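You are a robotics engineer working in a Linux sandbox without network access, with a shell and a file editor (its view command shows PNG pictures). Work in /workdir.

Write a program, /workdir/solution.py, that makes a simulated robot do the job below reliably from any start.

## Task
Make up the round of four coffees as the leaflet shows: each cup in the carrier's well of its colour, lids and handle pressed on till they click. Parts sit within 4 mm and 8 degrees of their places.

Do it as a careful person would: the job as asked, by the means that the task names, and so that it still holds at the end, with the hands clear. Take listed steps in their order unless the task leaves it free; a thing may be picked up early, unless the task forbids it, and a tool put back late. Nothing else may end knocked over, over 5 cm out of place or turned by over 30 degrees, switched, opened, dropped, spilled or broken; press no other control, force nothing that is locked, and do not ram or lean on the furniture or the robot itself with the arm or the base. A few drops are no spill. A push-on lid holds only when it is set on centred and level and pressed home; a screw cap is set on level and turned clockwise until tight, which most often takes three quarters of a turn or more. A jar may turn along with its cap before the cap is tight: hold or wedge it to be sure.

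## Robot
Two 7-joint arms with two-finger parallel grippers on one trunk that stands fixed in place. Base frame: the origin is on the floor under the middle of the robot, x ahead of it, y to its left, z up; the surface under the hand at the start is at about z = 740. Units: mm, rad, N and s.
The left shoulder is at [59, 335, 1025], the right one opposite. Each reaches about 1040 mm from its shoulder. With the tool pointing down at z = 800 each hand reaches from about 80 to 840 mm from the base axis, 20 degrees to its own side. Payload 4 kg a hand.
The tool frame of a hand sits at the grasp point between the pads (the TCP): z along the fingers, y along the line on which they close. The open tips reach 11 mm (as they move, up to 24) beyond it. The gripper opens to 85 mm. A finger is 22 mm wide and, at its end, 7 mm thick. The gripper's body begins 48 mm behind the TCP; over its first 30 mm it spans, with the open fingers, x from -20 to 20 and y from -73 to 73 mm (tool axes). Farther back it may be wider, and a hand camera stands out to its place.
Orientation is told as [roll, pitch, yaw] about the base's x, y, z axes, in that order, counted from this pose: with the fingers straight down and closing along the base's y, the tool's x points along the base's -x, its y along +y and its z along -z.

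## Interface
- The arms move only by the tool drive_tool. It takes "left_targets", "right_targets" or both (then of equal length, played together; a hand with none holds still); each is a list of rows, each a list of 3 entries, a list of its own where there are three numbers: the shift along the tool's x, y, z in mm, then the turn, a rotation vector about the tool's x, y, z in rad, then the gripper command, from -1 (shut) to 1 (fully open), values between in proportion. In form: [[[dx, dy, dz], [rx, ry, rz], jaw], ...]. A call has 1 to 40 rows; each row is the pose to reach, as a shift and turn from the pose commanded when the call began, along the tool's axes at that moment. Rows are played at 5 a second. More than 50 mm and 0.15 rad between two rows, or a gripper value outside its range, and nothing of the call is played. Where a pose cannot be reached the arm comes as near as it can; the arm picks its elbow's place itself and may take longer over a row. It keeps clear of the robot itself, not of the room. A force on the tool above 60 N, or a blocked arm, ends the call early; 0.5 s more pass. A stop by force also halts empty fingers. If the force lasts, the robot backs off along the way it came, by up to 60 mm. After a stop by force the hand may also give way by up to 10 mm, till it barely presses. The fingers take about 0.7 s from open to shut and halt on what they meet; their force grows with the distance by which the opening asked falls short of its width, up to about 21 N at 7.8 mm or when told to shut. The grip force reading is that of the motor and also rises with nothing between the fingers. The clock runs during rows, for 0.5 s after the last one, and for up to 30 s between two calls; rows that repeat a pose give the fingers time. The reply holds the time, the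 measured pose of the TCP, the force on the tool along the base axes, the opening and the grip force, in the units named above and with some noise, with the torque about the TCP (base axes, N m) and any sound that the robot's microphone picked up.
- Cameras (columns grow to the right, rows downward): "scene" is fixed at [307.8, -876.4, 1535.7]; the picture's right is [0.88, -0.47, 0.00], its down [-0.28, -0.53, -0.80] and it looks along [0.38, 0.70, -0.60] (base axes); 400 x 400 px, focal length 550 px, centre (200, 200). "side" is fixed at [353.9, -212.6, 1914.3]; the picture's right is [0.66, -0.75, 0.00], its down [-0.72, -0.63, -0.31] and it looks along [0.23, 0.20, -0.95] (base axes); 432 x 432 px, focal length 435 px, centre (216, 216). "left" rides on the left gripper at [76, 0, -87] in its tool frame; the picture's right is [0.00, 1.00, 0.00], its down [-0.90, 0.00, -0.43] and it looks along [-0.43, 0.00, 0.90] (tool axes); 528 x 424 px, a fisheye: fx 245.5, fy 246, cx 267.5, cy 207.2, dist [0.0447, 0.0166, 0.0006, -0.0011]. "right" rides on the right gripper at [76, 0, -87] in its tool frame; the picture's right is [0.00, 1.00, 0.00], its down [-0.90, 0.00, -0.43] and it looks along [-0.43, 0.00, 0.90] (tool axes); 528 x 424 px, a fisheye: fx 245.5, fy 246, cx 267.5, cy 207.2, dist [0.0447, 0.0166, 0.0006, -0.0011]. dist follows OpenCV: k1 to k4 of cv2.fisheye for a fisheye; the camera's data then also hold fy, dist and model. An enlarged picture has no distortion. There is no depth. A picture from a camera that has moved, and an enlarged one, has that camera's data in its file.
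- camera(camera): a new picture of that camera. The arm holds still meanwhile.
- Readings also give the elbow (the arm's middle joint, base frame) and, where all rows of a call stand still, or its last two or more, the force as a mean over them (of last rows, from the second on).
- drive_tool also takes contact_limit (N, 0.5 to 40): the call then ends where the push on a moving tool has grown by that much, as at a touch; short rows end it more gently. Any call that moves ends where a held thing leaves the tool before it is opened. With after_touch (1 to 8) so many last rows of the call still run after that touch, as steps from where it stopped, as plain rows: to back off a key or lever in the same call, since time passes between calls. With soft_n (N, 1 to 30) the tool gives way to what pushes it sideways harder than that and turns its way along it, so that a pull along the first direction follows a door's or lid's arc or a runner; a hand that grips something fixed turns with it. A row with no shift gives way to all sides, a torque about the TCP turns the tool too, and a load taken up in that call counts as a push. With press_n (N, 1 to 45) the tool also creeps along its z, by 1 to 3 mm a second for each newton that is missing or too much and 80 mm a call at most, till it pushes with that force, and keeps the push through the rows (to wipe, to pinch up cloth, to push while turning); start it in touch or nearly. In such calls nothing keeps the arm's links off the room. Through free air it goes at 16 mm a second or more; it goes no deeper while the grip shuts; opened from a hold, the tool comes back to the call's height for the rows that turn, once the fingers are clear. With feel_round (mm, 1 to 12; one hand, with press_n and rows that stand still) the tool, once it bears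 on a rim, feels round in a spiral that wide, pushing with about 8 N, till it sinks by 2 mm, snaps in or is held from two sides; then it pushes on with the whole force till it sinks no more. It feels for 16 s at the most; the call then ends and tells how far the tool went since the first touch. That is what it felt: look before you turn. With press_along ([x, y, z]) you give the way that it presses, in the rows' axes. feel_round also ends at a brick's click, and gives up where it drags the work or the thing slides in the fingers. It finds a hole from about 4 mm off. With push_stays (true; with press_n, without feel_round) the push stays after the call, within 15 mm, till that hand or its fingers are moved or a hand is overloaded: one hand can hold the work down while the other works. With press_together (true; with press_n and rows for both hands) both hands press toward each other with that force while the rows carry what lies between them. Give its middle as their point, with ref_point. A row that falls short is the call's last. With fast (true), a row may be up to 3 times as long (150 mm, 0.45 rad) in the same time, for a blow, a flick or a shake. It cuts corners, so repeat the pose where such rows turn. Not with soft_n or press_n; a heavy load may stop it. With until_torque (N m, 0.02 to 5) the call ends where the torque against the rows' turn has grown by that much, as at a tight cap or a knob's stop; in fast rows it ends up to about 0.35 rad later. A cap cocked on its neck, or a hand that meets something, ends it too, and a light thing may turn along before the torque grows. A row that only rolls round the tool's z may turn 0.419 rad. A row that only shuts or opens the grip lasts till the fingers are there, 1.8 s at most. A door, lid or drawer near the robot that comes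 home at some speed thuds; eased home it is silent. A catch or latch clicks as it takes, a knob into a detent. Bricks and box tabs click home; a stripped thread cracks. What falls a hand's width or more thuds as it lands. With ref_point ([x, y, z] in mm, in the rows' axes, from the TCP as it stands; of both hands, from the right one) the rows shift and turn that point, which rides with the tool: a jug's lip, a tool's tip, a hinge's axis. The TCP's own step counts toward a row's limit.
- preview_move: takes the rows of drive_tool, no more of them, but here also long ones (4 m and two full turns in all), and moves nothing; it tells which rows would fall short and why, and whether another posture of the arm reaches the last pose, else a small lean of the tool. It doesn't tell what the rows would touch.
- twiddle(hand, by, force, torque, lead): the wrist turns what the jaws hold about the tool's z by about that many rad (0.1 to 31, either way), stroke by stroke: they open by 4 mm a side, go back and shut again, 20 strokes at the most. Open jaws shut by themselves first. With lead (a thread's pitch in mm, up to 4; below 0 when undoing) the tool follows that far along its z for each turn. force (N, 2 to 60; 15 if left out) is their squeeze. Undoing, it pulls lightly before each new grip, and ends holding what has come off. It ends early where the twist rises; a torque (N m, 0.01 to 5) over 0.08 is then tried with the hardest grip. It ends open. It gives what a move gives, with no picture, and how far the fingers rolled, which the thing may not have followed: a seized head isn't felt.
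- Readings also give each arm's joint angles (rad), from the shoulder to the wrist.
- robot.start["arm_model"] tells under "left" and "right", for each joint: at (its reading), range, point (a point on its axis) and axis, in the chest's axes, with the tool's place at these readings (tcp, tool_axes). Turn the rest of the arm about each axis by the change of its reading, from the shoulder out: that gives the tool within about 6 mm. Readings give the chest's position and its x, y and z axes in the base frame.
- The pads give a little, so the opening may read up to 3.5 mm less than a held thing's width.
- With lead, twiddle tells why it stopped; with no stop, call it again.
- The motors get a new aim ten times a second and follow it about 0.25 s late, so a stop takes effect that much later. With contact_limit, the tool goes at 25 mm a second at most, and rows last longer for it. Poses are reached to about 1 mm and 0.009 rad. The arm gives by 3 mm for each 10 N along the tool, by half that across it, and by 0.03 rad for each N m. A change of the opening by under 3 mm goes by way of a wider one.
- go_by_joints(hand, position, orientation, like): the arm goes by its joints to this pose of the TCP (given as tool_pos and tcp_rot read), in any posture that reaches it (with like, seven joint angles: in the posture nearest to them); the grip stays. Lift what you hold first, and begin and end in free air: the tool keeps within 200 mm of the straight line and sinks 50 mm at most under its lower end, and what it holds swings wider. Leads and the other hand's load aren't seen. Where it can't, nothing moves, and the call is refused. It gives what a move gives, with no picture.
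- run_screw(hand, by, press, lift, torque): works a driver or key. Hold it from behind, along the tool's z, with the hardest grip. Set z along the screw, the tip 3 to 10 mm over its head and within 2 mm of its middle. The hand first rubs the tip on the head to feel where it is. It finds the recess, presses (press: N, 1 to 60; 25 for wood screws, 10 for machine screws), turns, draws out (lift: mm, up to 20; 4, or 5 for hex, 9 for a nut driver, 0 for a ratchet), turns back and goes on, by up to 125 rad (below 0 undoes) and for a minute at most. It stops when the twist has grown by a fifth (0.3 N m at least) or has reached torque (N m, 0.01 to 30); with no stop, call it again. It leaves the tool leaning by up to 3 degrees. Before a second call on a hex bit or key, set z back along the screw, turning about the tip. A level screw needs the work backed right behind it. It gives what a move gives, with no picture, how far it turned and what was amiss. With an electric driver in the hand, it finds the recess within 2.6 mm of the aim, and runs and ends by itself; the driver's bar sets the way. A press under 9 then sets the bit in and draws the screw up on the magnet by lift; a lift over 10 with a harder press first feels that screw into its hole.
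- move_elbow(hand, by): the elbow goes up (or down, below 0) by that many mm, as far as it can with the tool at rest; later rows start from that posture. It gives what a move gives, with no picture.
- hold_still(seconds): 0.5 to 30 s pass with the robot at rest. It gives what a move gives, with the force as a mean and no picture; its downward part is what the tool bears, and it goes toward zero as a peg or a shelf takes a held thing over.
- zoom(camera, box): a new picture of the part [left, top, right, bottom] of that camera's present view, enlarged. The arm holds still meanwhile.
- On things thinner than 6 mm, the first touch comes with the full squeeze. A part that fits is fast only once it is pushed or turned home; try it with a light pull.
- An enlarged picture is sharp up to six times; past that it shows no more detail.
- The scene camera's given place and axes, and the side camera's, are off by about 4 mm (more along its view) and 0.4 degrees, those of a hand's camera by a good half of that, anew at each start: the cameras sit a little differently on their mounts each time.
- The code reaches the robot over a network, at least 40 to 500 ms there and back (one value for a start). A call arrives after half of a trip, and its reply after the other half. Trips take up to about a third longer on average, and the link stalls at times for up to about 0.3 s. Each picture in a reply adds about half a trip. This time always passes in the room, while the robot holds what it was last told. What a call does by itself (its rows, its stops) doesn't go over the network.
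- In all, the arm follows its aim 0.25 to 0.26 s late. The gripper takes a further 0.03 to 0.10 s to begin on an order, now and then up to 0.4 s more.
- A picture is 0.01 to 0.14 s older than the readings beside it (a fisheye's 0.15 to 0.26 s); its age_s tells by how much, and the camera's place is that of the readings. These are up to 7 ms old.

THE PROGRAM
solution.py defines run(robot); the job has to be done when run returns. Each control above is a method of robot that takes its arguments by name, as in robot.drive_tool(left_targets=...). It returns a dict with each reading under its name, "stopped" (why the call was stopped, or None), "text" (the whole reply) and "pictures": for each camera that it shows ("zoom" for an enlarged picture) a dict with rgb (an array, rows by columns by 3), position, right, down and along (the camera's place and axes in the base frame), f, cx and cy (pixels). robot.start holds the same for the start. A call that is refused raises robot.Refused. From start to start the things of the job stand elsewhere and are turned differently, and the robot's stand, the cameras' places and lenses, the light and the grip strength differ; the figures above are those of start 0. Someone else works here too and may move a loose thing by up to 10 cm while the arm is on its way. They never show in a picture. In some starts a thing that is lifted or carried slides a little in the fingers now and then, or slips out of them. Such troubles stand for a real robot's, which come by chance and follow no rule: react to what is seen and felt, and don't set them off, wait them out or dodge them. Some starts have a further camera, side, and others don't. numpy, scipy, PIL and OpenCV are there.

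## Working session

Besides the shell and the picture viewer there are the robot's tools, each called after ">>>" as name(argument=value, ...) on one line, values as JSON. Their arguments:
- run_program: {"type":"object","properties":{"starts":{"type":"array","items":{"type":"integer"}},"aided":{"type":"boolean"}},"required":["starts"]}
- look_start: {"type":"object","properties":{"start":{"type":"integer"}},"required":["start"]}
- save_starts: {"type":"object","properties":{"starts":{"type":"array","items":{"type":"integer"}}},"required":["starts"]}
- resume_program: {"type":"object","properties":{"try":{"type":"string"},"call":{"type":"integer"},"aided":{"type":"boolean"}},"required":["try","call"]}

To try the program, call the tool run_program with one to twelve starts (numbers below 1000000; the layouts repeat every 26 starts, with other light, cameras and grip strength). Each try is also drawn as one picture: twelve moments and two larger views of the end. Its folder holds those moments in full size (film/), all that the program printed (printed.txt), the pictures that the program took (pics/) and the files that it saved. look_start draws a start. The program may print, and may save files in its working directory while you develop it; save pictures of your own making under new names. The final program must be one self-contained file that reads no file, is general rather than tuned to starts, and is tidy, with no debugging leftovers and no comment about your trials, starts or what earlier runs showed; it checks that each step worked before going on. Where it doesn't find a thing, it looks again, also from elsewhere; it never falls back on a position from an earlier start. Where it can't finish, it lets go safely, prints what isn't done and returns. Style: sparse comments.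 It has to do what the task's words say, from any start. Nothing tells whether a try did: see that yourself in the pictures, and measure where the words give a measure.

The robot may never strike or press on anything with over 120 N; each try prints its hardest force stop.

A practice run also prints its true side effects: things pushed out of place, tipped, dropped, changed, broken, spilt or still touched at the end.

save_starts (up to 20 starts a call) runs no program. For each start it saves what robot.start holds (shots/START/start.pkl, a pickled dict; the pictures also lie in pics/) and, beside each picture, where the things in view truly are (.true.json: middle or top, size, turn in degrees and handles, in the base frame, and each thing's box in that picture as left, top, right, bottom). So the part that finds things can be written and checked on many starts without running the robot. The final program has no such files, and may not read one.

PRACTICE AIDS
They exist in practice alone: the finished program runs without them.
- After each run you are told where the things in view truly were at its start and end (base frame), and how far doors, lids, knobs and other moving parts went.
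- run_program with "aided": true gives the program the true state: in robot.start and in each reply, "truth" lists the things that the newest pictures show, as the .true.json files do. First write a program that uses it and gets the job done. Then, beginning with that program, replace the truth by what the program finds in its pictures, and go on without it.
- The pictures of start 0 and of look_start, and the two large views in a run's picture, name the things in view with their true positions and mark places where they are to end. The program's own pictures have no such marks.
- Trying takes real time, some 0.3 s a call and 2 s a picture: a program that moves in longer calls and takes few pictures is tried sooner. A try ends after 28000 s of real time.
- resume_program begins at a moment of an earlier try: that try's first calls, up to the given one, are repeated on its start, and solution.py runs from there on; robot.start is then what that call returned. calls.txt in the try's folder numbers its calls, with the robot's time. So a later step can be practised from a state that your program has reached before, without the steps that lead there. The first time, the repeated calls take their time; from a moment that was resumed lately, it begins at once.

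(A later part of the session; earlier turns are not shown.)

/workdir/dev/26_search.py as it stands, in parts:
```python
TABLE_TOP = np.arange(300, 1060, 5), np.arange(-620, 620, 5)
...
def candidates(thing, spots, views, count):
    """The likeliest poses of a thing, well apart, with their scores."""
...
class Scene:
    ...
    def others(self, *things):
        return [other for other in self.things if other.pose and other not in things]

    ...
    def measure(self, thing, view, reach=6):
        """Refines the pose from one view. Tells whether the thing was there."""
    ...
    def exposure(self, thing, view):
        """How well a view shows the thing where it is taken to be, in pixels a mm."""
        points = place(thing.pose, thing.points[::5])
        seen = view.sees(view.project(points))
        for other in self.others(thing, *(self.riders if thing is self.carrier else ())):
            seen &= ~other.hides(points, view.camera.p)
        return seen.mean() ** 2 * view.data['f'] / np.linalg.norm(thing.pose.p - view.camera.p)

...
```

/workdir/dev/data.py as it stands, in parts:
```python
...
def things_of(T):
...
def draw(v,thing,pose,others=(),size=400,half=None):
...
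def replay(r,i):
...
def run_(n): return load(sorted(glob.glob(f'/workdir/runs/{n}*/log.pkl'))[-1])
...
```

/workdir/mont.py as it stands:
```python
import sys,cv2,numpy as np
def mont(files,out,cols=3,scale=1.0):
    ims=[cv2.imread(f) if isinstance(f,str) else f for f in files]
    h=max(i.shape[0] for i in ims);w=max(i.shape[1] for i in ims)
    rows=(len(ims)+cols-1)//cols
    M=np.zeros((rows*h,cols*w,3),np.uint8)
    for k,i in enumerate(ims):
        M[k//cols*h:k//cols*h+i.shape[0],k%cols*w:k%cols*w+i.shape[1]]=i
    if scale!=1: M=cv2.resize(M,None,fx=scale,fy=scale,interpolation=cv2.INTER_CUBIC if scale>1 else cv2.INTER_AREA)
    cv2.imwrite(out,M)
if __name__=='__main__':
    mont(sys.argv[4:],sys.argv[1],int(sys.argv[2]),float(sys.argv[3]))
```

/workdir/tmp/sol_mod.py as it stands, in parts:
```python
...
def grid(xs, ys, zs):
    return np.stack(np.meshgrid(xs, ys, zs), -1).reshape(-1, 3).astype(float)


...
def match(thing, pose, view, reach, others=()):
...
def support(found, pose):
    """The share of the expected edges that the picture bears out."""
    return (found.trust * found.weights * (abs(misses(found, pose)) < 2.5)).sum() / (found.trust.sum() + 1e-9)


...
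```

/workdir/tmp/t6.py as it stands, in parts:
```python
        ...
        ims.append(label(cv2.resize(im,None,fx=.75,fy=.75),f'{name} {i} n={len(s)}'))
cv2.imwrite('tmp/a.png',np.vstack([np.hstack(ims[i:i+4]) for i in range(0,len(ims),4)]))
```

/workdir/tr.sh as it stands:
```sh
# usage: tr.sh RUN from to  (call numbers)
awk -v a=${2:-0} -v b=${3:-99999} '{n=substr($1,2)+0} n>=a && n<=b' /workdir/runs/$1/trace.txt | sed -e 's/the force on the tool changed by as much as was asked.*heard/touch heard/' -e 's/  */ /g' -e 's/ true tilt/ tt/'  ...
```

>>> run_program(starts=[69,45,52,53,54,55,56,57,58,63], aided=true)

```text
start 69: the program ran to its end; ended at 593 s after 420 calls; force stops 0; side effects: none; picture: runs/049_start69/film.png
truly, at the start (base frame, mm): cup carrier middle [486.0, 56.0, 755.0], turned 109.0 degrees; red espresso cup middle [744.0, 174.0, 767.0], turned 171.0 degrees; green espresso cup middle [533.0, 415.0, 785.0], turned 12.0 degrees; blue espresso cup middle [640.0, 208.0, 769.0], turned -11.0 degrees; yellow espresso cup middle [596.0, 309.0, 785.0], turned 171.0 degrees; espresso lid middle [697.0, 191.0, 748.0], turned -15.0 degrees; espresso lid middle [824.0, -222.0, 748.0], turned 106.0 degrees; espresso lid middle [720.0, 97.0, 748.0], turned -99.0 degrees; espresso lid middle [713.0, 2.0, 748.0], turned -145.0 degrees; carrier handle middle [582.0, -140.0, 748.0], turned -36.0 degrees
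truly, at the end (base frame, mm): cup carrier middle [487.0, 56.0, 755.0], turned 109.0 degrees; red espresso cup middle [459.0, -2.0, 774.0], turned 147.0 degrees; green espresso cup middle [428.0, 82.0, 774.0], turned -34.0 degrees; blue espresso cup middle [544.0, 28.0, 774.0], turned -33.0 degrees; yellow espresso cup middle [516.0, 115.0, 774.0], turned 143.0 degrees; espresso lid middle [428.0, 82.0, 803.0], turned -37.0 degrees; espresso lid middle [516.0, 115.0, 803.0], turned 137.0 degrees; espresso lid middle [544.0, 28.0, 803.0], turned -110.0 degrees; espresso lid middle [459.0, -2.0, 803.0], turned -156.0 degrees; carrier handle middle [487.0, 56.0, 811.0], turned 108.0 degrees; ring burr middle [525.0, -775.0, 751.0], turned -90.0 degrees
The round is made up.

start 45: the program ran to its end; ended at 549 s after 381 calls; force stops 0; side effects: none; picture: runs/049_start45/film.png
truly, at the start (base frame, mm): cup carrier middle [495.0, 137.0, 755.0], turned 107.0 degrees; red espresso cup middle [734.0, 86.0, 767.0], turned -27.0 degrees; green espresso cup middle [575.0, 313.0, 785.0], turned 65.0 degrees; blue espresso cup middle [680.0, 353.0, 785.0], turned 73.0 degrees; yellow espresso cup middle [727.0, 178.0, 767.0], turned -106.0 degrees; espresso lid middle [640.0, -40.0, 748.0], turned -103.0 degrees; espresso lid middle [642.0, -194.0, 748.0], turned -85.0 degrees; espresso lid middle [743.0, -58.0, 748.0], turned -45.0 degrees; espresso lid middle [879.0, -189.0, 748.0], turned 176.0 degrees; carrier handle middle [525.0, -58.0, 748.0], turned -2.0 degrees
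truly, at the end (base frame, mm): cup carrier middle [496.0, 137.0, 755.0], turned 107.0 degrees; red espresso cup middle [464.0, 80.0, 774.0], turned -39.0 degrees; green espresso cup middle [439.0, 168.0, 774.0], turned 46.0 degrees; blue espresso cup middle [552.0, 108.0, 774.0], turned 51.0 degrees; yellow espresso cup middle [526.0, 195.0, 774.0], turned -105.0 degrees; espresso lid middle [439.0, 168.0, 803.0], turned -81.0 degrees; espresso lid middle [464.0, 80.0, 803.0], turned -51.0 degrees; espresso lid middle [552.0, 108.0, 803.0], turned -23.0 degrees; espresso lid middle [526.0, 195.0, 803.0], turned -117.0 degrees; carrier handle middle [496.0, 137.0, 811.0], turned 107.0 degrees; ring burr middle [525.0, -725.0, 751.0], turned -90.0 degrees
The round is made up.

start 52: the program ran to its end; ended at 660 s after 393 calls; force stops 0; side effects: none; picture: runs/049_start52/film.png
truly, at the start (base frame, mm): cup carrier middle [672.0, 1.0, 755.0], turned -91.0 degrees; red espresso cup middle [800.0, 215.0, 767.0], turned -83.0 degrees; green espresso cup middle [601.0, 141.0, 767.0], turned -72.0 degrees; blue espresso cup middle [501.0, 34.0, 767.0], turned 42.0 degrees; yellow espresso cup middle [635.0, 320.0, 785.0], turned 62.0 degrees; espresso lid middle [772.0, -179.0, 748.0], turned -179.0 degrees; espresso lid middle [638.0, -220.0, 748.0], turned -32.0 degrees; espresso lid middle [748.0, -403.0, 748.0], turned -131.0 degrees; espresso lid middle [915.0, -268.0, 748.0], turned 106.0 degrees; carrier handle middle [488.0, -196.0, 748.0], turned 17.0 degrees
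truly, at the end (base frame, mm): cup carrier middle [672.0, 4.0, 755.0], turned -91.0 degrees; red espresso cup middle [718.0, 49.0, 774.0], turned -95.0 degrees; green espresso cup middle [715.0, -43.0, 774.0], turned -64.0 degrees; blue espresso cup middle [626.0, 50.0, 774.0], turned 53.0 degrees; yellow espresso cup middle [623.0, -41.0, 774.0], turned 28.0 degrees; espresso lid middle [626.0, 50.0, 803.0], turned -157.0 degrees; espresso lid middle [715.0, -43.0, 803.0], turned -21.0 degrees; espresso lid middle [623.0, -41.0, 803.0], turned -97.0 degrees; espresso lid middle [718.0, 49.0, 803.0], turned 151.0 degrees; carrier handle middle [672.0, 4.0, 811.0], turned 89.0 degrees; ring burr middle [575.0, -825.0, 751.0], turned -90.0 degrees
The round is made up.

start 53: the program ran to its end; ended at 519 s after 390 calls; force stops 0; side effects: none; picture: runs/049_start53/film.png
truly, at the start (base frame, mm): cup carrier middle [647.0, -42.0, 755.0], turned -70.0 degrees; red espresso cup middle [583.0, 150.0, 785.0], turned 171.0 degrees; green espresso cup middle [474.0, 59.0, 767.0], turned -165.0 degrees; blue espresso cup middle [481.0, 229.0, 767.0], turned -135.0 degrees; yellow espresso cup middle [600.0, 272.0, 785.0], turned -166.0 degrees; espresso lid middle [488.0, -341.0, 748.0], turned -77.0 degrees; espresso lid middle [735.0, -299.0, 748.0], turned -17.0 degrees; espresso lid middle [613.0, -252.0, 748.0], turned -139.0 degrees; espresso lid middle [869.0, -303.0, 748.0], turned 164.0 degrees; carrier handle middle [440.0, -135.0, 748.0], turned 38.0 degrees
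truly, at the end (base frame, mm): cup carrier middle [646.0, -42.0, 755.0], turned -69.0 degrees; red espresso cup middle [673.0, 17.0, 774.0], turned 151.0 degrees; green espresso cup middle [705.0, -70.0, 774.0], turned 173.0 degrees; blue espresso cup middle [586.0, -15.0, 774.0], turned -157.0 degrees; yellow espresso cup middle [620.0, -101.0, 774.0], turned 158.0 degrees; espresso lid middle [673.0, 17.0, 803.0], turned -66.0 degrees; espresso lid middle [620.0, -101.0, 803.0], turned -6.0 degrees; espresso lid middle [586.0, -15.0, 803.0], turned -116.0 degrees; espresso lid middle [705.0, -70.0, 803.0], turned -173.0 degrees; carrier handle middle [646.0, -42.0, 811.0], turned 111.0 degrees
The round is made up.

start 54: the program ran to its end; ended at 598 s after 383 calls; force stops 0; side effects: none; picture: runs/049_start54/film.png
truly, at the start (base frame, mm): cup carrier middle [598.0, 7.0, 755.0], turned -90.0 degrees; red espresso cup middle [479.0, 148.0, 767.0], turned -17.0 degrees; green espresso cup middle [744.0, 101.0, 767.0], turned 105.0 degrees; blue espresso cup middle [437.0, 16.0, 767.0], turned -154.0 degrees; yellow espresso cup middle [506.0, 399.0, 767.0], turned 178.0 degrees; espresso lid middle [788.0, -326.0, 748.0], turned 104.0 degrees; espresso lid middle [530.0, -361.0, 748.0], turned -1.0 degrees; espresso lid middle [741.0, -131.0, 748.0], turned 175.0 degrees; espresso lid middle [613.0, -188.0, 748.0], turned 141.0 degrees; carrier handle middle [445.0, -182.0, 748.0], turned -22.0 degrees
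truly, at the end (base frame, mm): cup carrier middle [596.0, 7.0, 755.0], turned -90.0 degrees; red espresso cup middle [641.0, 52.0, 774.0], turned -27.0 degrees; green espresso cup middle [643.0, -39.0, 774.0], turned 93.0 degrees; blue espresso cup middle [551.0, 52.0, 774.0], turned -145.0 degrees; yellow espresso cup middle [551.0, -40.0, 774.0], turned 135.0 degrees; espresso lid middle [641.0, 52.0, 803.0], turned 138.0 degrees; espresso lid middle [551.0, -40.0, 803.0], turned 32.0 degrees; espresso lid middle [643.0, -39.0, 803.0], turned -174.0 degrees; espresso lid middle [551.0, 52.0, 803.0], turned 163.0 degrees; carrier handle middle [596.0, 7.0, 811.0], turned 90.0 degrees; ring burr middle [525.0, -825.0, 751.0], turned -90.0 degrees
The round is made up.

start 55: the program ran to its end; ended at 594 s after 387 calls; force stops 0; side effects: none; picture: runs/049_start55/film.png
truly, at the start (base frame, mm): cup carrier middle [689.0, -89.0, 755.0], turned -96.0 degrees; red espresso cup middle [467.0, 206.0, 767.0], turned 43.0 degrees; green espresso cup middle [540.0, -83.0, 767.0], turned -67.0 degrees; blue espresso cup middle [487.0, 57.0, 767.0], turned -39.0 degrees; yellow espresso cup middle [740.0, 234.0, 767.0], turned -24.0 degrees; espresso lid middle [551.0, 13.0, 748.0], turned -6.0 degrees; espresso lid middle [702.0, -289.0, 748.0], turned -42.0 degrees; espresso lid middle [458.0, -132.0, 748.0], turned -114.0 degrees; espresso lid middle [675.0, -397.0, 748.0], turned -49.0 degrees; carrier handle middle [441.0, -281.0, 748.0], turned -12.0 degrees
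truly, at the end (base frame, mm): cup carrier middle [689.0, -89.0, 755.0], turned -96.0 degrees; red espresso cup middle [740.0, -47.0, 774.0], turned 12.0 degrees; green espresso cup middle [731.0, -139.0, 774.0], turned -80.0 degrees; blue espresso cup middle [648.0, -38.0, 774.0], turned -48.0 degrees; yellow espresso cup middle [638.0, -129.0, 774.0], turned -59.0 degrees; espresso lid middle [731.0, -139.0, 803.0], turned -29.0 degrees; espresso lid middle [638.0, -129.0, 803.0], turned -31.0 degrees; espresso lid middle [740.0, -47.0, 803.0], turned -58.0 degrees; espresso lid middle [648.0, -38.0, 803.0], turned -16.0 degrees; carrier handle middle [689.0, -89.0, 811.0], turned 84.0 degrees
The round is made up.

start 56: the program ran to its end; ended at 653 s after 480 calls; force stops 0; side effects: none; picture: runs/049_start56/film.png
truly, at the start (base frame, mm): cup carrier middle [631.0, -36.0, 755.0], turned -103.0 degrees; red espresso cup middle [453.0, 150.0, 767.0], turned 79.0 degrees; green espresso cup middle [765.0, 215.0, 767.0], turned 138.0 degrees; blue espresso cup middle [488.0, 280.0, 767.0], turned -31.0 degrees; yellow espresso cup middle [479.0, 66.0, 767.0], turned -97.0 degrees; espresso lid middle [414.0, -72.0, 748.0], turned 114.0 degrees; espresso lid middle [655.0, -202.0, 748.0], turned 109.0 degrees; espresso lid middle [720.0, -407.0, 748.0], turned 38.0 degrees; espresso lid middle [504.0, -463.0, 748.0], turned -141.0 degrees; carrier handle middle [489.0, -304.0, 748.0], turned -15.0 degrees
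truly, at the end (base frame, mm): cup carrier middle [631.0, -36.0, 755.0], turned -102.0 degrees; red espresso cup middle [685.0, 1.0, 774.0], turned 56.0 degrees; green espresso cup middle [667.0, -89.0, 774.0], turned 121.0 degrees; blue espresso cup middle [597.0, 19.0, 774.0], turned -54.0 degrees; yellow espresso cup middle [576.0, -72.0, 774.0], turned -106.0 degrees; espresso lid middle [685.0, 1.0, 803.0], turned 104.0 degrees; espresso lid middle [597.0, 19.0, 803.0], turned 132.0 degrees; espresso lid middle [576.0, -72.0, 803.0], turned 69.0 degrees; espresso lid middle [667.0, -89.0, 803.0], turned -107.0 degrees; carrier handle middle [631.0, -36.0, 811.0], turned 77.0 degrees
Trying again: the handle slipped out.
Trying again: the right hand was stopped on its way.
Trying again: the right hand was stopped on its way.
Trying again: the right hand was stopped on its way.
The round is made up.

start 57: the program ran to its end; ended at 518 s after 369 calls; force stops 0; side effects: none; picture: runs/049_start57/film.png
truly, at the start (base frame, mm): cup carrier middle [534.0, -96.0, 755.0], turned -14.0 degrees; red espresso cup middle [559.0, 178.0, 785.0], turned -157.0 degrees; green espresso cup middle [508.0, 312.0, 767.0], turned -155.0 degrees; blue espresso cup middle [656.0, 166.0, 785.0], turned 90.0 degrees; yellow espresso cup middle [666.0, 248.0, 785.0], turned -153.0 degrees; espresso lid middle [700.0, -189.0, 748.0], turned -19.0 degrees; espresso lid middle [626.0, -408.0, 748.0], turned 17.0 degrees; espresso lid middle [704.0, -29.0, 748.0], turned -162.0 degrees; espresso lid middle [634.0, -283.0, 748.0], turned 162.0 degrees; carrier handle middle [478.0, -315.0, 748.0], turned -22.0 degrees
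truly, at the end (base frame, mm): cup carrier middle [534.0, -95.0, 755.0], turned -14.0 degrees; red espresso cup middle [500.0, -38.0, 774.0], turned -169.0 degrees; green espresso cup middle [590.0, -62.0, 774.0], turned 169.0 degrees; blue espresso cup middle [478.0, -129.0, 774.0], turned 58.0 degrees; yellow espresso cup middle [567.0, -152.0, 774.0], turned 175.0 degrees; espresso lid middle [478.0, -129.0, 803.0], turned -8.0 degrees; espresso lid middle [590.0, -62.0, 803.0], turned 51.0 degrees; espresso lid middle [567.0, -152.0, 803.0], turned -173.0 degrees; espresso lid middle [500.0, -38.0, 803.0], turned -165.0 degrees; carrier handle middle [534.0, -95.0, 811.0], turned -14.0 degrees
The round is made up.

start 58: the program ran to its end; ended at 601 s after 373 calls; force stops 0; side effects: none; picture: runs/049_start58/film.png
truly, at the start (base frame, mm): cup carrier middle [665.0, 10.0, 755.0], turned -90.0 degrees; red espresso cup middle [804.0, 66.0, 767.0], turned -132.0 degrees; green espresso cup middle [492.0, 121.0, 767.0], turned -56.0 degrees; blue espresso cup middle [545.0, 294.0, 767.0], turned 95.0 degrees; yellow espresso cup middle [646.0, 322.0, 785.0], turned 33.0 degrees; espresso lid middle [499.0, -36.0, 748.0], turned -73.0 degrees; espresso lid middle [509.0, -329.0, 748.0], turned 32.0 degrees; espresso lid middle [673.0, -207.0, 748.0], turned -9.0 degrees; espresso lid middle [934.0, -261.0, 748.0], turned -168.0 degrees; carrier handle middle [551.0, -184.0, 748.0], turned 13.0 degrees
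truly, at the end (base frame, mm): cup carrier middle [665.0, 10.0, 755.0], turned -90.0 degrees; red espresso cup middle [711.0, 57.0, 774.0], turned -112.0 degrees; green espresso cup middle [710.0, -35.0, 774.0], turned -78.0 degrees; blue espresso cup middle [618.0, 56.0, 774.0], turned 71.0 degrees; yellow espresso cup middle [618.0, -37.0, 774.0], turned -1.0 degrees; espresso lid middle [710.0, -35.0, 803.0], turned -73.0 degrees; espresso lid middle [618.0, 56.0, 803.0], turned 65.0 degrees; espresso lid middle [618.0, -37.0, 803.0], turned 1.0 degrees; espresso lid middle [711.0, 57.0, 803.0], turned -123.0 degrees; carrier handle middle [665.0, 10.0, 811.0], turned 90.0 degrees
The round is made up.

start 63: the program ran to its end; ended at 568 s after 372 calls; force stops 0; side effects: none; picture: runs/049_start63/film.png
truly, at the start (base frame, mm): cup carrier middle [605.0, 7.0, 755.0], turned -153.0 degrees; red espresso cup middle [640.0, 200.0, 785.0], turned 104.0 degrees; green espresso cup middle [713.0, 339.0, 785.0], turned -50.0 degrees; blue espresso cup middle [566.0, 403.0, 767.0], turned 131.0 degrees; yellow espresso cup middle [530.0, 259.0, 767.0], turned -127.0 degrees; espresso lid middle [688.0, -159.0, 748.0], turned -173.0 degrees; espresso lid middle [760.0, -242.0, 748.0], turned 98.0 degrees; espresso lid middle [620.0, -377.0, 748.0], turned 30.0 degrees; espresso lid middle [856.0, -371.0, 748.0], turned 125.0 degrees; carrier handle middle [491.0, -197.0, 748.0], turned 24.0 degrees
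truly, at the end (base frame, mm): cup carrier middle [605.0, 7.0, 755.0], turned -153.0 degrees; red espresso cup middle [666.0, -12.0, 774.0], turned 99.0 degrees; green espresso cup middle [583.0, -55.0, 774.0], turned -86.0 degrees; blue espresso cup middle [624.0, 69.0, 774.0], turned 101.0 degrees; yellow espresso cup middle [542.0, 28.0, 774.0], turned -148.0 degrees; espresso lid middle [542.0, 28.0, 803.0], turned -157.0 degrees; espresso lid middle [666.0, -12.0, 803.0], turned 119.0 degrees; espresso lid middle [583.0, -55.0, 803.0], turned 65.0 degrees; espresso lid middle [624.0, 69.0, 803.0], turned 166.0 degrees; carrier handle middle [605.0, 7.0, 811.0], turned 27.0 degrees; ring burr middle [575.0, -825.0, 751.0], turned -90.0 degrees
The round is made up.
```

```bash
cd /workdir; grep -n "SETBACK\|== [sl]" runs/049_start56/trace.txt | cut -c1-150 | tail -12; W=190 sh tr.sh 049_start56 305 480 | grep -v "seated\|measure True.*\(lid\|cup\)" | head -120
```

```text
116:[121 169s] == serve blue cup cpu 16
145:[157 214s] == serve yellow cup cpu 18
295:[319 433s] == stand_handle cpu 32
303:[337 457s]   SETBACK the handle slipped out
305:[339 459s] == stand_handle cpu 33
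336:[378 511s]   SETBACK the right hand was stopped on its way
338:[380 514s] == stand_handle cpu 36
359:[401 540s]   SETBACK the right hand was stopped on its way
361:[404 544s] == stand_handle cpu 38
374:[419 567s]   SETBACK the right hand was stopped on its way
376:[422 571s] == stand_handle cpu 40
407:[460 625s] == lock_handle cpu 43
[306 417s] at right (636 20 857) yaw (158) tilt (8) j (0.6 1.0 0.0 0.9 0.1 1.2 -1.0)
[308 418s] pic 55 right
[308 418s] hold sup 0.77/0 (-1.3 0.1 13.7) open 57.5 lid (635.2 18.5 843.0) tilt 0.4 ERR (1.2 -0.5 -0.0) tt 0 yaw 103.0
[308 418s] measure True sup 0.84/234 carrier (631.8 -35.5 755.5) tilt 0.0 yaw -102.4 ERR (0.8 0.5 0.5) tt 0 yaw -103.0
[310 421s] at right (685 -1 857) yaw (158) tilt (8) j (0.5 1.1 0.0 0.7 0.1 1.3 -0.9)
[314 425s] pic 56 right
[314 425s] hold sup 0.79/0 (-1.3 0.1 13.7) open 57.5 lid (685.8 -1.3 817.4) tilt 0.4 ERR (0.8 -0.3 -0.6) tt 0 yaw 103.0
[314 425s] stayed True
[316 428s]  row 7 (right hand): touch  (686.0 -0.7 817.2) F (-0.2 0.3 1.5) open 57.5
[316 428s] inserted (0.7 -0.1 1.2)
[317 430s]  row 7 (right hand): touch heard: snap (686.7 -0.7 815.8) F (-0.7 0.0 1.5) open 57.5
[318 431s] pressed True (686.2 -0.2 815.7) F (0.7 -0.1 2.1)
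[319 433s] jaw 70.0 -> 70.5 grip 0.0 (685.8 -0.4 815.3) F (0.5 -0.2 0.4)
[319 433s] == stand_handle cpu 32
[322 438s] at right (484 -322 855) yaw (75) tilt (32) j (-0.4 0.6 -0.1 1.9 -0.7 0.8 -0.9)
[324 439s] pic 57 right
[324 439s] measure True sup 0.72/149 handle (489.3 -303.5 748.0) tilt 90.0 ERR (0.3 0.5 -0.0) tt 90 yaw -15.0
[328 446s] pic 58 right
[328 446s] measure True sup 0.76/116 handle (489.3 -303.6 748.0) tilt 90.0 ERR (0.3 0.4 -0.0) tt 90 yaw -15.0
[334 452s] jaw 0 -> 15.9 grip 21.7 (484.0 -322.1 767.6) F (0.3 -0.3 1.2)
[337 457s] pic 59 right
[337 457s] SETBACK the handle slipped out
[339 459s] jaw 20.0 -> 19.9 grip 0.1 (483.3 -322.3 861.8) F (-0.1 -0.8 -0.1)
[339 459s] == stand_handle cpu 33
[341 464s] at right (428 -324 1027) yaw (-178) tilt (14) j (-0.2 0.0 -0.2 2.0 -0.0 0.9 0.0)
[343 465s] pic 60 right
[343 465s] measure False sup 0.53/179 handle (483.4 -294.4 748.0) tilt 90.0 ERR (-2.6 -8.4 -0.0)!! tt 90 yaw -12.0
[343 465s] measure False sup 0.40/106 handle (590.2 73.9 748.0) tilt 90.0 ERR (104.2 359.9 -0.0)!! tt 90 yaw -12.0
[343 465s] find handle False 
[345 467s] at right (375 -348 1027) yaw (178) tilt (14) j (-0.2 -0.1 -0.1 2.1 -0.0 0.9 0.1)
[347 468s] pic 61 right
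[347 468s] measure False sup 0.55/178 handle (483.4 -294.4 748.0) tilt 90.0 ERR (-2.6 -8.4 -0.0)!! tt 90 yaw -12.0
[347 468s] measure False sup 0.32/127 handle (559.7 129.8 748.0) tilt 90.0 ERR (73.7 415.8 -0.0)!! tt 90 yaw -12.0
[347 468s] measure False sup 0.30/160 handle (564.5 141.4 748.0) tilt 90.0 ERR (78.5 427.4 -0.0)!! tt 90 yaw -12.0
[347 468s] find handle False 
[349 472s] at right (565 -285 1027) yaw (-174) tilt (14) j (-0.1 0.3 -0.2 1.6 0.1 1.0 -0.1)
[351 473s] pic 62 right
[351 473s] measure False sup 0.47/96 handle (579.6 69.7 748.0) tilt 90.0 ERR (93.6 355.7 -0.0)!! tt 90 yaw -12.0
[351 473s] find handle False 
[353 476s] at right (470 -540 1080) yaw (157) tilt (0) j (-0.5 0.4 -0.0 1.3 -0.0 1.5 0.1)
[355 479s] at left (389 46 1027) yaw (139) tilt (14) j (0.7 0.2 -0.1 1.8 0.0 0.9 -0.0)
[357 480s] pic 63 left
[357 480s] measure True sup 0.88/146 handle (487.2 -285.6 748.0) tilt 90.0 ERR (1.2 0.4 -0.0) tt 90 yaw -12.0
[357 480s] find handle True (499.7 -226.5 748.0)
[359 485s] at left (470 540 1080) yaw (-157) tilt (0) j (-0.1 0.4 0.6 1.3 -0.2 1.5 0.3)
[361 488s] at right (483 -305 860) yaw (78) tilt (32) j (-0.3 0.6 0.0 1.9 -0.8 0.9 -0.9)
[363 490s] pic 64 right
[363 490s] measure True sup 0.71/150 handle (486.3 -284.9 748.0) tilt 90.0 ERR (0.3 1.1 -0.0) tt 90 yaw -12.0
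[367 496s] pic 65 right
[367 496s] measure True sup 0.75/115 handle (486.1 -285.0 748.0) tilt 90.0 ERR (0.1 1.0 -0.0) tt 90 yaw -12.0
[372 502s] jaw 0 -> 15.8 grip 22.6 (481.9 -304.9 768.3) F (0.2 0.4 0.1)
[375 506s] pic 66 right
[375 506s] hold sup 0.95/74 (-58.2 0.3 62.0) open 15.8 handle (487.0 -283.9 841.8) tilt 89.9 ERR (1.0 2.1 -1.2)!! tt 90 yaw -13.0
[378 511s]  row 12 (right hand): the held thing left the tool; the commanded pose is now the measured one heard: thud (493.6 -208.3 889.4) F (-0.8 0.7 0.1) open 0.0
[378 511s] SETBACK the right hand was stopped on its way
[380 514s] jaw 20.0 -> 19.9 grip 0.2 (493.7 -210.3 889.0) F (-1.2 0.7 0.5)
[380 514s] == stand_handle cpu 36
[382 516s] at right (441 -225 1027) yaw (-164) tilt (14) j (0.1 0.1 -0.2 1.9 0.0 0.9 -0.0)
[384 518s] pic 67 right
[384 518s] measure False sup 0.55/178 handle (488.5 -158.4 748.0) tilt 90.0 ERR (1.5 -9.4 -0.0)!! tt 90 yaw 27.0
[384 518s] measure False sup 0.26/124 handle (590.2 117.8 748.0) tilt 90.0 ERR (103.2 266.8 -0.0)!! tt 90 yaw 27.0
[384 518s] measure False sup 0.47/121 handle (585.2 73.9 748.0) tilt 90.0 ERR (98.2 222.9 -0.0)!! tt 90 yaw 27.0
[384 518s] measure False sup 0.27/139 handle (655.7 118.2 748.0) tilt 90.0 ERR (168.7 267.2 -0.0)!! tt 90 yaw 27.0
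[384 518s] measure False sup 0.19/129 handle (665.2 127.8 748.0) tilt 90.0 ERR (178.2 276.8 -0.0)!! tt 90 yaw 27.0
[384 518s] find handle False 
[386 520s] at right (565 -285 1027) yaw (-174) tilt (14) j (0.0 0.3 -0.1 1.6 0.0 1.0 -0.0)
[388 522s] pic 68 right
[388 522s] measure True sup 0.86/170 handle (488.5 -149.6 748.0) tilt 90.0 ERR (1.5 -0.6 -0.0) tt 90 yaw 27.0
[388 522s] find handle True (460.9 -95.8 748.0)
[390 526s] at right (498 -168 860) yaw (117) tilt (32) j (0.0 0.7 -0.0 1.6 -0.5 1.1 -0.8)
[392 527s] pic 69 right
[392 527s] measure True sup 0.70/150 handle (487.1 -148.9 748.0) tilt 90.0 ERR (0.1 0.1 -0.0) tt 90 yaw 27.0
[392 527s] measure True sup 0.83/310 carrier (630.6 -36.4 755.5) tilt 0.0 yaw -102.5 ERR (-0.4 -0.4 0.5) tt 0 yaw -103.0
[396 534s] pic 70 right
[396 534s] measure True sup 0.74/116 handle (487.2 -148.8 748.0) tilt 90.0 ERR (0.2 0.2 -0.0) tt 90 yaw 27.0
[400 538s] jaw 0 -> 16.0 grip 21.8 (496.4 -167.0 767.5) F (-0.5 -0.1 -1.0)
[401 540s]  row 8 (right hand): the held thing left the tool; the commanded pose is now the measured one  (496.1 -167.0 811.5) F (-0.1 -0.7 1.9) open 0.1
[401 540s] SETBACK the right hand was stopped on its way
[403 543s] jaw 20.1 -> 20.1 grip 0.2 (496.3 -167.1 811.5) F (-0.3 -0.1 0.0)
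[404 544s] == stand_handle cpu 38
[406 548s] at right (445 -187 1027) yaw (-159) tilt (14) j (0.2 0.1 -0.2 1.8 0.0 0.9 -0.0)
[408 549s] pic 71 right
[408 549s] measure True sup 0.86/181 handle (484.8 -147.5 748.0) tilt 90.0 ERR (0.8 -0.5 -0.0) tt 90 yaw 28.0
[408 549s] find handle True (456.6 -94.0 748.0)
[410 554s] at right (494 -165 860) yaw (118) tilt (32) j (0.0 0.7 -0.0 1.6 -0.5 1.1 -0.8)
[412 555s] pic 72 right
[412 555s] measure True sup 0.71/150 handle (483.7 -146.5 748.0) tilt 90.0 ERR (-0.3 0.5 -0.0) tt 90 yaw 28.0
[412 555s] measure True sup 0.82/307 carrier (630.7 -36.4 755.5) tilt 0.0 yaw -102.5 ERR (-0.3 -0.4 0.5) tt 0 yaw -103.0
[416 562s] pic 73 right
[416 562s] measure True sup 0.76/114 handle (483.9 -146.6 748.0) tilt 90.0 ERR (-0.1 0.4 -0.0) tt 90 yaw 28.0
[418 565s] jaw 0 -> 15.9 grip 21.7 (493.0 -164.4 767.4) F (-0.7 0.1 0.7)
[419 567s]  row 10 (right hand): the held thing left the tool; the commanded pose is now the measured one  (493.4 -165.0 825.8) F (-0.5 -0.7 1.2) open 0.0
[419 567s] SETBACK the right hand was stopped on its way
[421 570s] jaw 20.0 -> 19.8 grip 0.0 (493.4 -165.2 825.3) F (0.8 -0.6 -0.2)
[422 571s] == stand_handle cpu 40
[424 575s] at right (442 -185 1027) yaw (-159) tilt (14) j (0.2 0.1 -0.2 1.9 0.0 0.9 -0.0)
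[426 576s] pic 74 right
[426 576s] measure True sup 0.85/178 handle (476.7 -131.8 748.0) tilt 90.0 ERR (0.7 -0.8 -0.0) tt 90 yaw 28.0
[426 576s] find handle True (447.9 -78.6 748.0)
[428 581s] at right (486 -150 860) yaw (118) tilt (32) j (0.0 0.7 -0.0 1.6 -0.5 1.1 -0.8)
[430 582s] pic 75 right
[430 582s] measure True sup 0.73/150 handle (475.6 -131.0 748.0) tilt 90.0 ERR (-0.4 -0.0 -0.0) tt 90 yaw 28.0
[430 582s] measure True sup 0.83/270 carrier (630.4 -36.7 755.5) tilt 0.0 yaw -102.4 ERR (-0.6 -0.7 0.5) tt 0 yaw -103.0
[434 589s] pic 76 right
[434 589s] measure True sup 0.71/116 handle (475.8 -131.1 748.0) tilt 90.0 ERR (-0.2 -0.1 -0.0) tt 90 yaw 28.0
[436 592s] jaw 0 -> 15.9 grip 22.4 (485.6 -149.1 767.5) F (0.5 -0.3 1.7)
[439 597s] pic 77 right
[439 597s] hold sup 0.97/76 (-59.1 -0.3 61.9) open 15.9 handle (474.6 -128.9 841.8) tilt 89.8 ERR (-0.4 2.1 -1.2)!! tt 90 yaw 28.0
[442 602s] at right (505 -102 913) yaw (-153) tilt (14) j (0.3 0.4 -0.2 1.8 0.1 0.7 -0.1)
[444 603s] pic 78 right
[444 603s] hold sup 0.97/76 (-59.0 -0.1 61.8) open 15.9 handle (504.7 -102.4 882.9) tilt 43.5 ERR (-0.3 -0.4 -2.1) tt 44 yaw 117.0
[444 603s] measure True sup 0.90/332 carrier (631.3 -35.9 755.5) tilt 0.0 yaw -102.6 ERR (0.3 0.1 0.5) tt 0 yaw -103.0
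[446 608s] at right (620 -19 918) yaw (123) tilt (58) j (1.1 1.2 0.8 0.8 0.3 1.5 -1.8)
[450 614s] pic 79 right
[450 614s] hold sup 0.93/67 (-60.9 -0.1 58.5) open 15.9 handle (631.1 -34.7 835.2) tilt 1.7 ERR (0.1 0.3 -1.8) tt 0 yaw 33.0
[450 614s] stayed True
[456 620s] inserted (0.2 0.5 2.8)
[458 622s] pic 80 right
[458 622s] hold sup 0.91/46 (-61.7 -0.5 56.7) open 15.9 handle (631.3 -34.8 813.5) tilt 1.4 ERR (0.3 1.2 -1.5) tt 0 yaw 32.0
[458 622s] stayed True
```

```bash
cd /workdir && export PYTHONPATH=dev:tmp:$PYTHONPATH OMP_NUM_THREADS=1 OPENBLAS_NUM_THREADS=1; cat > tmp/t7.py <<'E'
from data import *
r=run_('049_start56')
for i in (60,61,62,63,67,68,71,74):
    sc,a,v=replay(r,i); t=sc.handle; tr=[x for x in things_of(v.truth) if isinstance(x,Handle)]
    if not tr: print(i,'unseen'); continue
    tr=tr[0]
    spots=grid(*TABLE_TOP,748.)
    for pose,s in candidates(t,spots,[v],2):
        out=[]
        for reach in (8,11,14):
            t.pose=pose; ok=sc.measure(t,v,reach); out.append((ok,((t.pose.p-tr.pose.p)@tr.pose.R).round(1)))
        print(i,f'{s:.2f}',((pose.p-tr.pose.p)@tr.pose.R).round(1),out)
E
python3 tmp/t7.py; for s in 69 45 52 53 54 55 57 58 63; do echo $s $(grep -c "measure False" runs/049_start$s/trace.txt) $(grep -c "!!" runs/049_start$s/trace.txt) $(tail -1 runs/049_start$s/trace.txt); done; grep "blue cup" runs/049_start69/trace.txt | cut -c1-170 | head -16
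```

```text
60 0.82 [-1.8 -0.   8.7] [(False, array([-1.8, -0. ,  8.7])), (True, array([ 1. , -0. ,  0.2])), (True, array([ 1. , -0. ,  0.2]))]
60 0.52 [ 217.6    0.  -257.7] [(False, array([ 217.6,    0. , -257.7])), (False, array([ 217.6,    0. , -257.7])), (False, array([ 217.6,    0. , -257.7]))]
61 0.82 [-1.8 -0.   8.7] [(False, array([-1.8, -0. ,  8.7])), (True, array([ 0.7, -0. ,  0.3])), (True, array([ 0.7, -0. ,  0.3]))]
61 0.46 [ -47.7    0.  -303.5] [(False, array([ -47.7,    0. , -303.5])), (False, array([ -47.7,    0. , -303.5])), (False, array([ -47.7,    0. , -303.5]))]
62 0.54 [ 330.4    0.  -256.1] [(False, array([ 330.4,    0. , -256.1])), (False, array([ 330.4,    0. , -256.1])), (False, array([ 330.4,    0. , -256.1]))]
62 0.38 [ 146.9    0.  -350. ] [(True, array([ 148. ,   -0. , -341.8])), (True, array([ 147.9,   -0. , -341.9])), (True, array([ 148. ,   -0. , -341.9]))]
63 0.78 [-2.8 -0.   3.9] [(True, array([ 1. , -0. , -0.6])), (True, array([ 1. , -0. , -0.6])), (True, array([ 1. , -0. , -0.6]))]
63 0.43 [ 167.9    0.  -395.4] [(True, array([ 170. ,   -0. , -398.3])), (True, array([ 170. ,   -0. , -398.3])), (False, array([ 167.9,    0. , -395.4]))]
67 0.82 [-4.1 -0.   9. ] [(False, array([-4.1, -0. ,  9. ])), (True, array([ 0.7, -0. ,  1.6])), (True, array([ 0.7, -0. ,  1.6]))]
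67 0.48 [ 256.7    0.  -172.3] [(False, array([ 256.7,    0. , -172.3])), (False, array([ 256.7,    0. , -172.3])), (False, array([ 256.7,    0. , -172.3]))]
68 0.81 [-4.1 -0.   9. ] [(True, array([ 0.9, -0. ,  1.2])), (True, array([ 0.9, -0. ,  1.2])), (True, array([ 0.9, -0. ,  1.2]))]
68 0.46 [392.9  -0.  144. ] [(False, array([392.9,  -0. , 144. ])), (False, array([392.9,  -0. , 144. ])), (False, array([392.9,  -0. , 144. ]))]
71 0.78 [-3.5 -0.   5.4] [(True, array([ 0.7, -0. ,  0.8])), (True, array([ 0.7, -0. ,  0.8])), (True, array([ 0.7, -0. ,  0.8]))]
71 0.50 [ 147.2    0.  -118.3] [(False, array([ 147.2,    0. , -118.3])), (False, array([ 147.2,    0. , -118.3])), (False, array([ 147.2,    0. , -118.3]))]
74 0.82 [-1.4 -0.   7.7] [(True, array([-0.2, -0. ,  1. ])), (True, array([-0.2, -0. ,  1. ])), (True, array([-0.2, -0. ,  1. ]))]
74 0.50 [ 137.9    0.  -105.1] [(False, array([ 137.9,    0. , -105.1])), (False, array([ 137.9,    0. , -105.1])), (False, array([ 137.9,    0. , -105.1]))]
69 16 27 [420 593s] end cpu 45
45 7 21 [381 549s] end cpu 44
52 6 16 [393 659s] end cpu 33
53 2 7 [390 519s] end cpu 39
54 4 24 [383 598s] end cpu 41
55 0 12 [387 594s] end cpu 39
57 2 13 [369 518s] end cpu 39
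58 1 6 [373 601s] end cpu 32
63 3 15 [372 568s] end cpu 49
[18 29s]       measure False sup 0.35/105 blue cup (640.0 205.0 767.0) tilt 0.0 ERR (0.0 -3.0 -2.0)!! true tilt 6 yaw -11.0
[18 29s]       measure True sup 0.65/138 blue cup (640.5 210.8 766.0) tilt 6.1 ERR (0.5 2.8 -3.0)!! true tilt 6 yaw -11.0
[18 29s]       find blue cup True (643.3 211.1 792.8)
[63 105s]       measure False sup 0.44/146 blue cup (640.5 210.8 766.0) tilt 6.1 ERR (0.5 2.8 -3.0)!! true tilt 6 yaw -11.0
[63 105s]       measure False sup 0.44/146 blue cup (640.5 210.8 766.0) tilt 6.1 ERR (0.5 2.8 -3.0)!! true tilt 6 yaw -11.0
[63 105s]       measure False sup 0.44/146 blue cup (639.3 207.1 767.0) tilt 0.0 ERR (-0.7 -0.9 -2.0) true tilt 6 yaw -11.0
[63 105s]       measure False sup 0.42/146 blue cup (627.3 191.1 784.0) tilt 0.0 ERR (-12.7 -16.9 15.0)!! true tilt 6 yaw -11.0
[63 105s]       measure False sup 0.28/145 blue cup (639.3 203.1 784.0) tilt 0.0 ERR (-0.7 -4.9 15.0)!! true tilt 6 yaw -11.0
[63 105s]       measure False sup 0.43/146 blue cup (655.3 223.1 767.0) tilt 0.0 ERR (15.3 15.1 -2.0)!! true tilt 6 yaw -11.0
[63 105s]       measure False sup 0.42/146 blue cup (655.3 203.1 767.0) tilt 0.0 ERR (15.3 -4.9 -2.0)!! true tilt 6 yaw -11.0
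[63 105s]       measure False sup 0.15/147 blue cup (627.3 219.1 767.0) tilt 0.0 ERR (-12.7 11.1 -2.0)!! true tilt 6 yaw -11.0
[63 105s]       find blue cup False 
[110 170s] == serve blue cup cpu 21
[114 174s]       find blue cup False 
[118 177s]       measure False sup 0.00/127 blue cup (560.0 -20.0 767.0) tilt 0.0 ERR (-80.0 -228.0 -2.0)!! true tilt 6 yaw -11.0
[118 177s]       find blue cup False 
```

```bash
cd /workdir && export PYTHONPATH=dev:tmp:$PYTHONPATH OMP_NUM_THREADS=1 OPENBLAS_NUM_THREADS=1; cat > tmp/t8.py <<'E'
from data import *
r=run_('049_start56'); ims=[]
for i in (62,63):
    sc,a,v=replay(r,i); t=sc.handle
    pose,s=candidates(t,grid(*TABLE_TOP,748.),[v],2)[1]; t.pose=pose; print(sc.measure(t,v,8),t.pose.p, sc.exposure(t,v))
    f=match(t,t.pose,v,1.5,sc.others(t)); print(len(f.points),support(f,t.pose))
    ims+=[cv2.resize(v.rgb.astype(np.uint8)[...,::-1],(498,400)),draw(v,t,t.pose,sc.others(t),half=70)]
cv2.imwrite('tmp/a.png',np.hstack(ims))
E
python3 tmp/t8.py; W=170 sh tr.sh 049_start69 110 150 | grep -v "measure False" | head -40
```

```text
True [714.4   76.78 747.99] 0.024673588290651027
82 0.663207877022081
True [747.65 127.41 747.99] 0.114045888110161
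73 0.7168870060783794
[110 170s] pic 22 left
[110 170s] measure True sup 0.78/445 carrier (486.7 55.2 755.5) tilt 0.0 yaw 109.3 ERR (0.7 -0.8 0.5) tt 0 yaw 109.0
[110 170s] measure True sup 0.83/112 green cup (427.5 83.0 773.5) tilt 0.0 ERR (0.5 0.0 -0.5) tt 0 yaw -34.0
[110 170s] == serve blue cup cpu 21
[112 173s] at left (590 223 1027) yaw (168) tilt (14) j (0.5 0.4 0.5 1.5 -0.3 1.1 0.2)
[114 174s] pic 23 left
[114 174s] find blue cup False 
[116 176s] at left (516 232 1027) yaw (167) tilt (14) j (0.6 0.2 0.5 1.7 -0.2 1.0 0.2)
[118 177s] pic 24 left
[118 177s] find blue cup False 
[120 180s] at left (735 284 1027) yaw (176) tilt (14) j (0.2 0.8 0.5 0.8 -0.4 1.4 0.2)
[122 182s] pic 25 left
[122 182s] find blue cup False 
[124 185s] at left (470 540 1080) yaw (-157) tilt (0) j (-0.0 0.4 0.7 1.3 -0.3 1.5 0.3)
[126 189s] at right (661 -35 1027) yaw (-153) tilt (14) j (0.2 0.8 -0.6 0.9 0.5 1.3 -0.2)
[128 190s] pic 26 right
[128 190s] measure True sup 0.65/137 blue cup (640.3 210.2 766.1) tilt 5.9 ERR (0.3 2.2 -2.9)!! tt 6 yaw -11.0
[128 190s] find blue cup True (643.0 210.5 793.0)
[130 196s] at right (470 -540 1080) yaw (157) tilt (0) j (-0.8 0.4 -0.4 1.3 0.2 1.5 -0.1)
[132 198s] at left (642 210 852) yaw (169) tilt (6) j (0.4 0.9 0.4 1.0 -0.4 1.3 0.2)
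[134 200s] pic 27 left
[134 200s] measure True sup 0.82/129 blue cup (639.5 207.6 767.1) tilt 5.7 ERR (-0.5 -0.4 -1.9) tt 6 yaw -11.0
[134 200s] measure True sup 1.00/60 lid (713.5 1.8 747.8) tilt 0.0 ERR (0.5 -0.2 -0.2) tt 0 yaw -145.0
[134 200s] measure True sup 0.96/95 lid (720.5 97.2 747.8) tilt 0.0 ERR (0.5 0.2 -0.2) tt 0 yaw -99.0
[134 200s] measure True sup 1.00/85 lid (697.0 190.8 747.8) tilt 0.0 ERR (-0.0 -0.2 -0.2) tt 0 yaw -15.0
[138 206s] pic 28 left
[138 206s] measure True sup 0.69/126 blue cup (639.5 208.0 768.3) tilt 6.0 ERR (-0.5 0.0 -0.7) tt 6 yaw -11.0
[142 211s] jaw 0 -> 48.4 grip 25.2 (641.4 208.1 783.4) F (0.0 -0.3 0.8)
[145 216s] pic 29 left
[145 216s] hold sup 0.77/0 (-0.3 -0.0 -11.8) open 48.4 blue cup (639.5 208.3 860.9) tilt 6.0 ERR (-0.5 0.3 -1.1) tt 6 yaw -11.0
[147 218s] at left (499 57 875) yaw (146) tilt (0) j (0.8 0.7 0.4 1.5 -0.3 1.0 0.2)
[149 220s] pic 30 left
[149 220s] hold sup 0.84/70 (0.3 0.0 -12.2) open 48.4 blue cup (498.8 56.6 859.2) tilt 0.3 ERR (0.8 -0.4 0.2) tt 0 yaw -33.0
[149 220s] measure True sup 0.94/417 carrier (487.0 54.9 755.5) tilt 0.0 yaw 109.2 ERR (1.0 -1.1 0.5) tt 0 yaw 109.0
[149 220s] measure True sup 0.59/142 yellow cup (596.3 310.3 784.0) tilt 0.0 ERR (0.3 1.3 -1.0) tt 0 yaw 171.0
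[149 220s] measure True sup 0.77/88 lid (695.8 190.0 747.8) tilt 0.0 ERR (-1.2 -1.0 -0.2) tt 0 yaw -15.0
[149 220s] seated red cup (458.5 -3.0 773.5) tilt 0.0 ERR (-0.5 -1.0 -0.5) tt 0 yaw 147.0 off well (-0.4 0.4 0.0)
[149 220s] seated green cup (427.9 82.8 773.5) tilt 0.0 ERR (0.9 -0.2 -0.5) tt 0 yaw -34.0 off well (-0.8 -0.2 -0.0)
```

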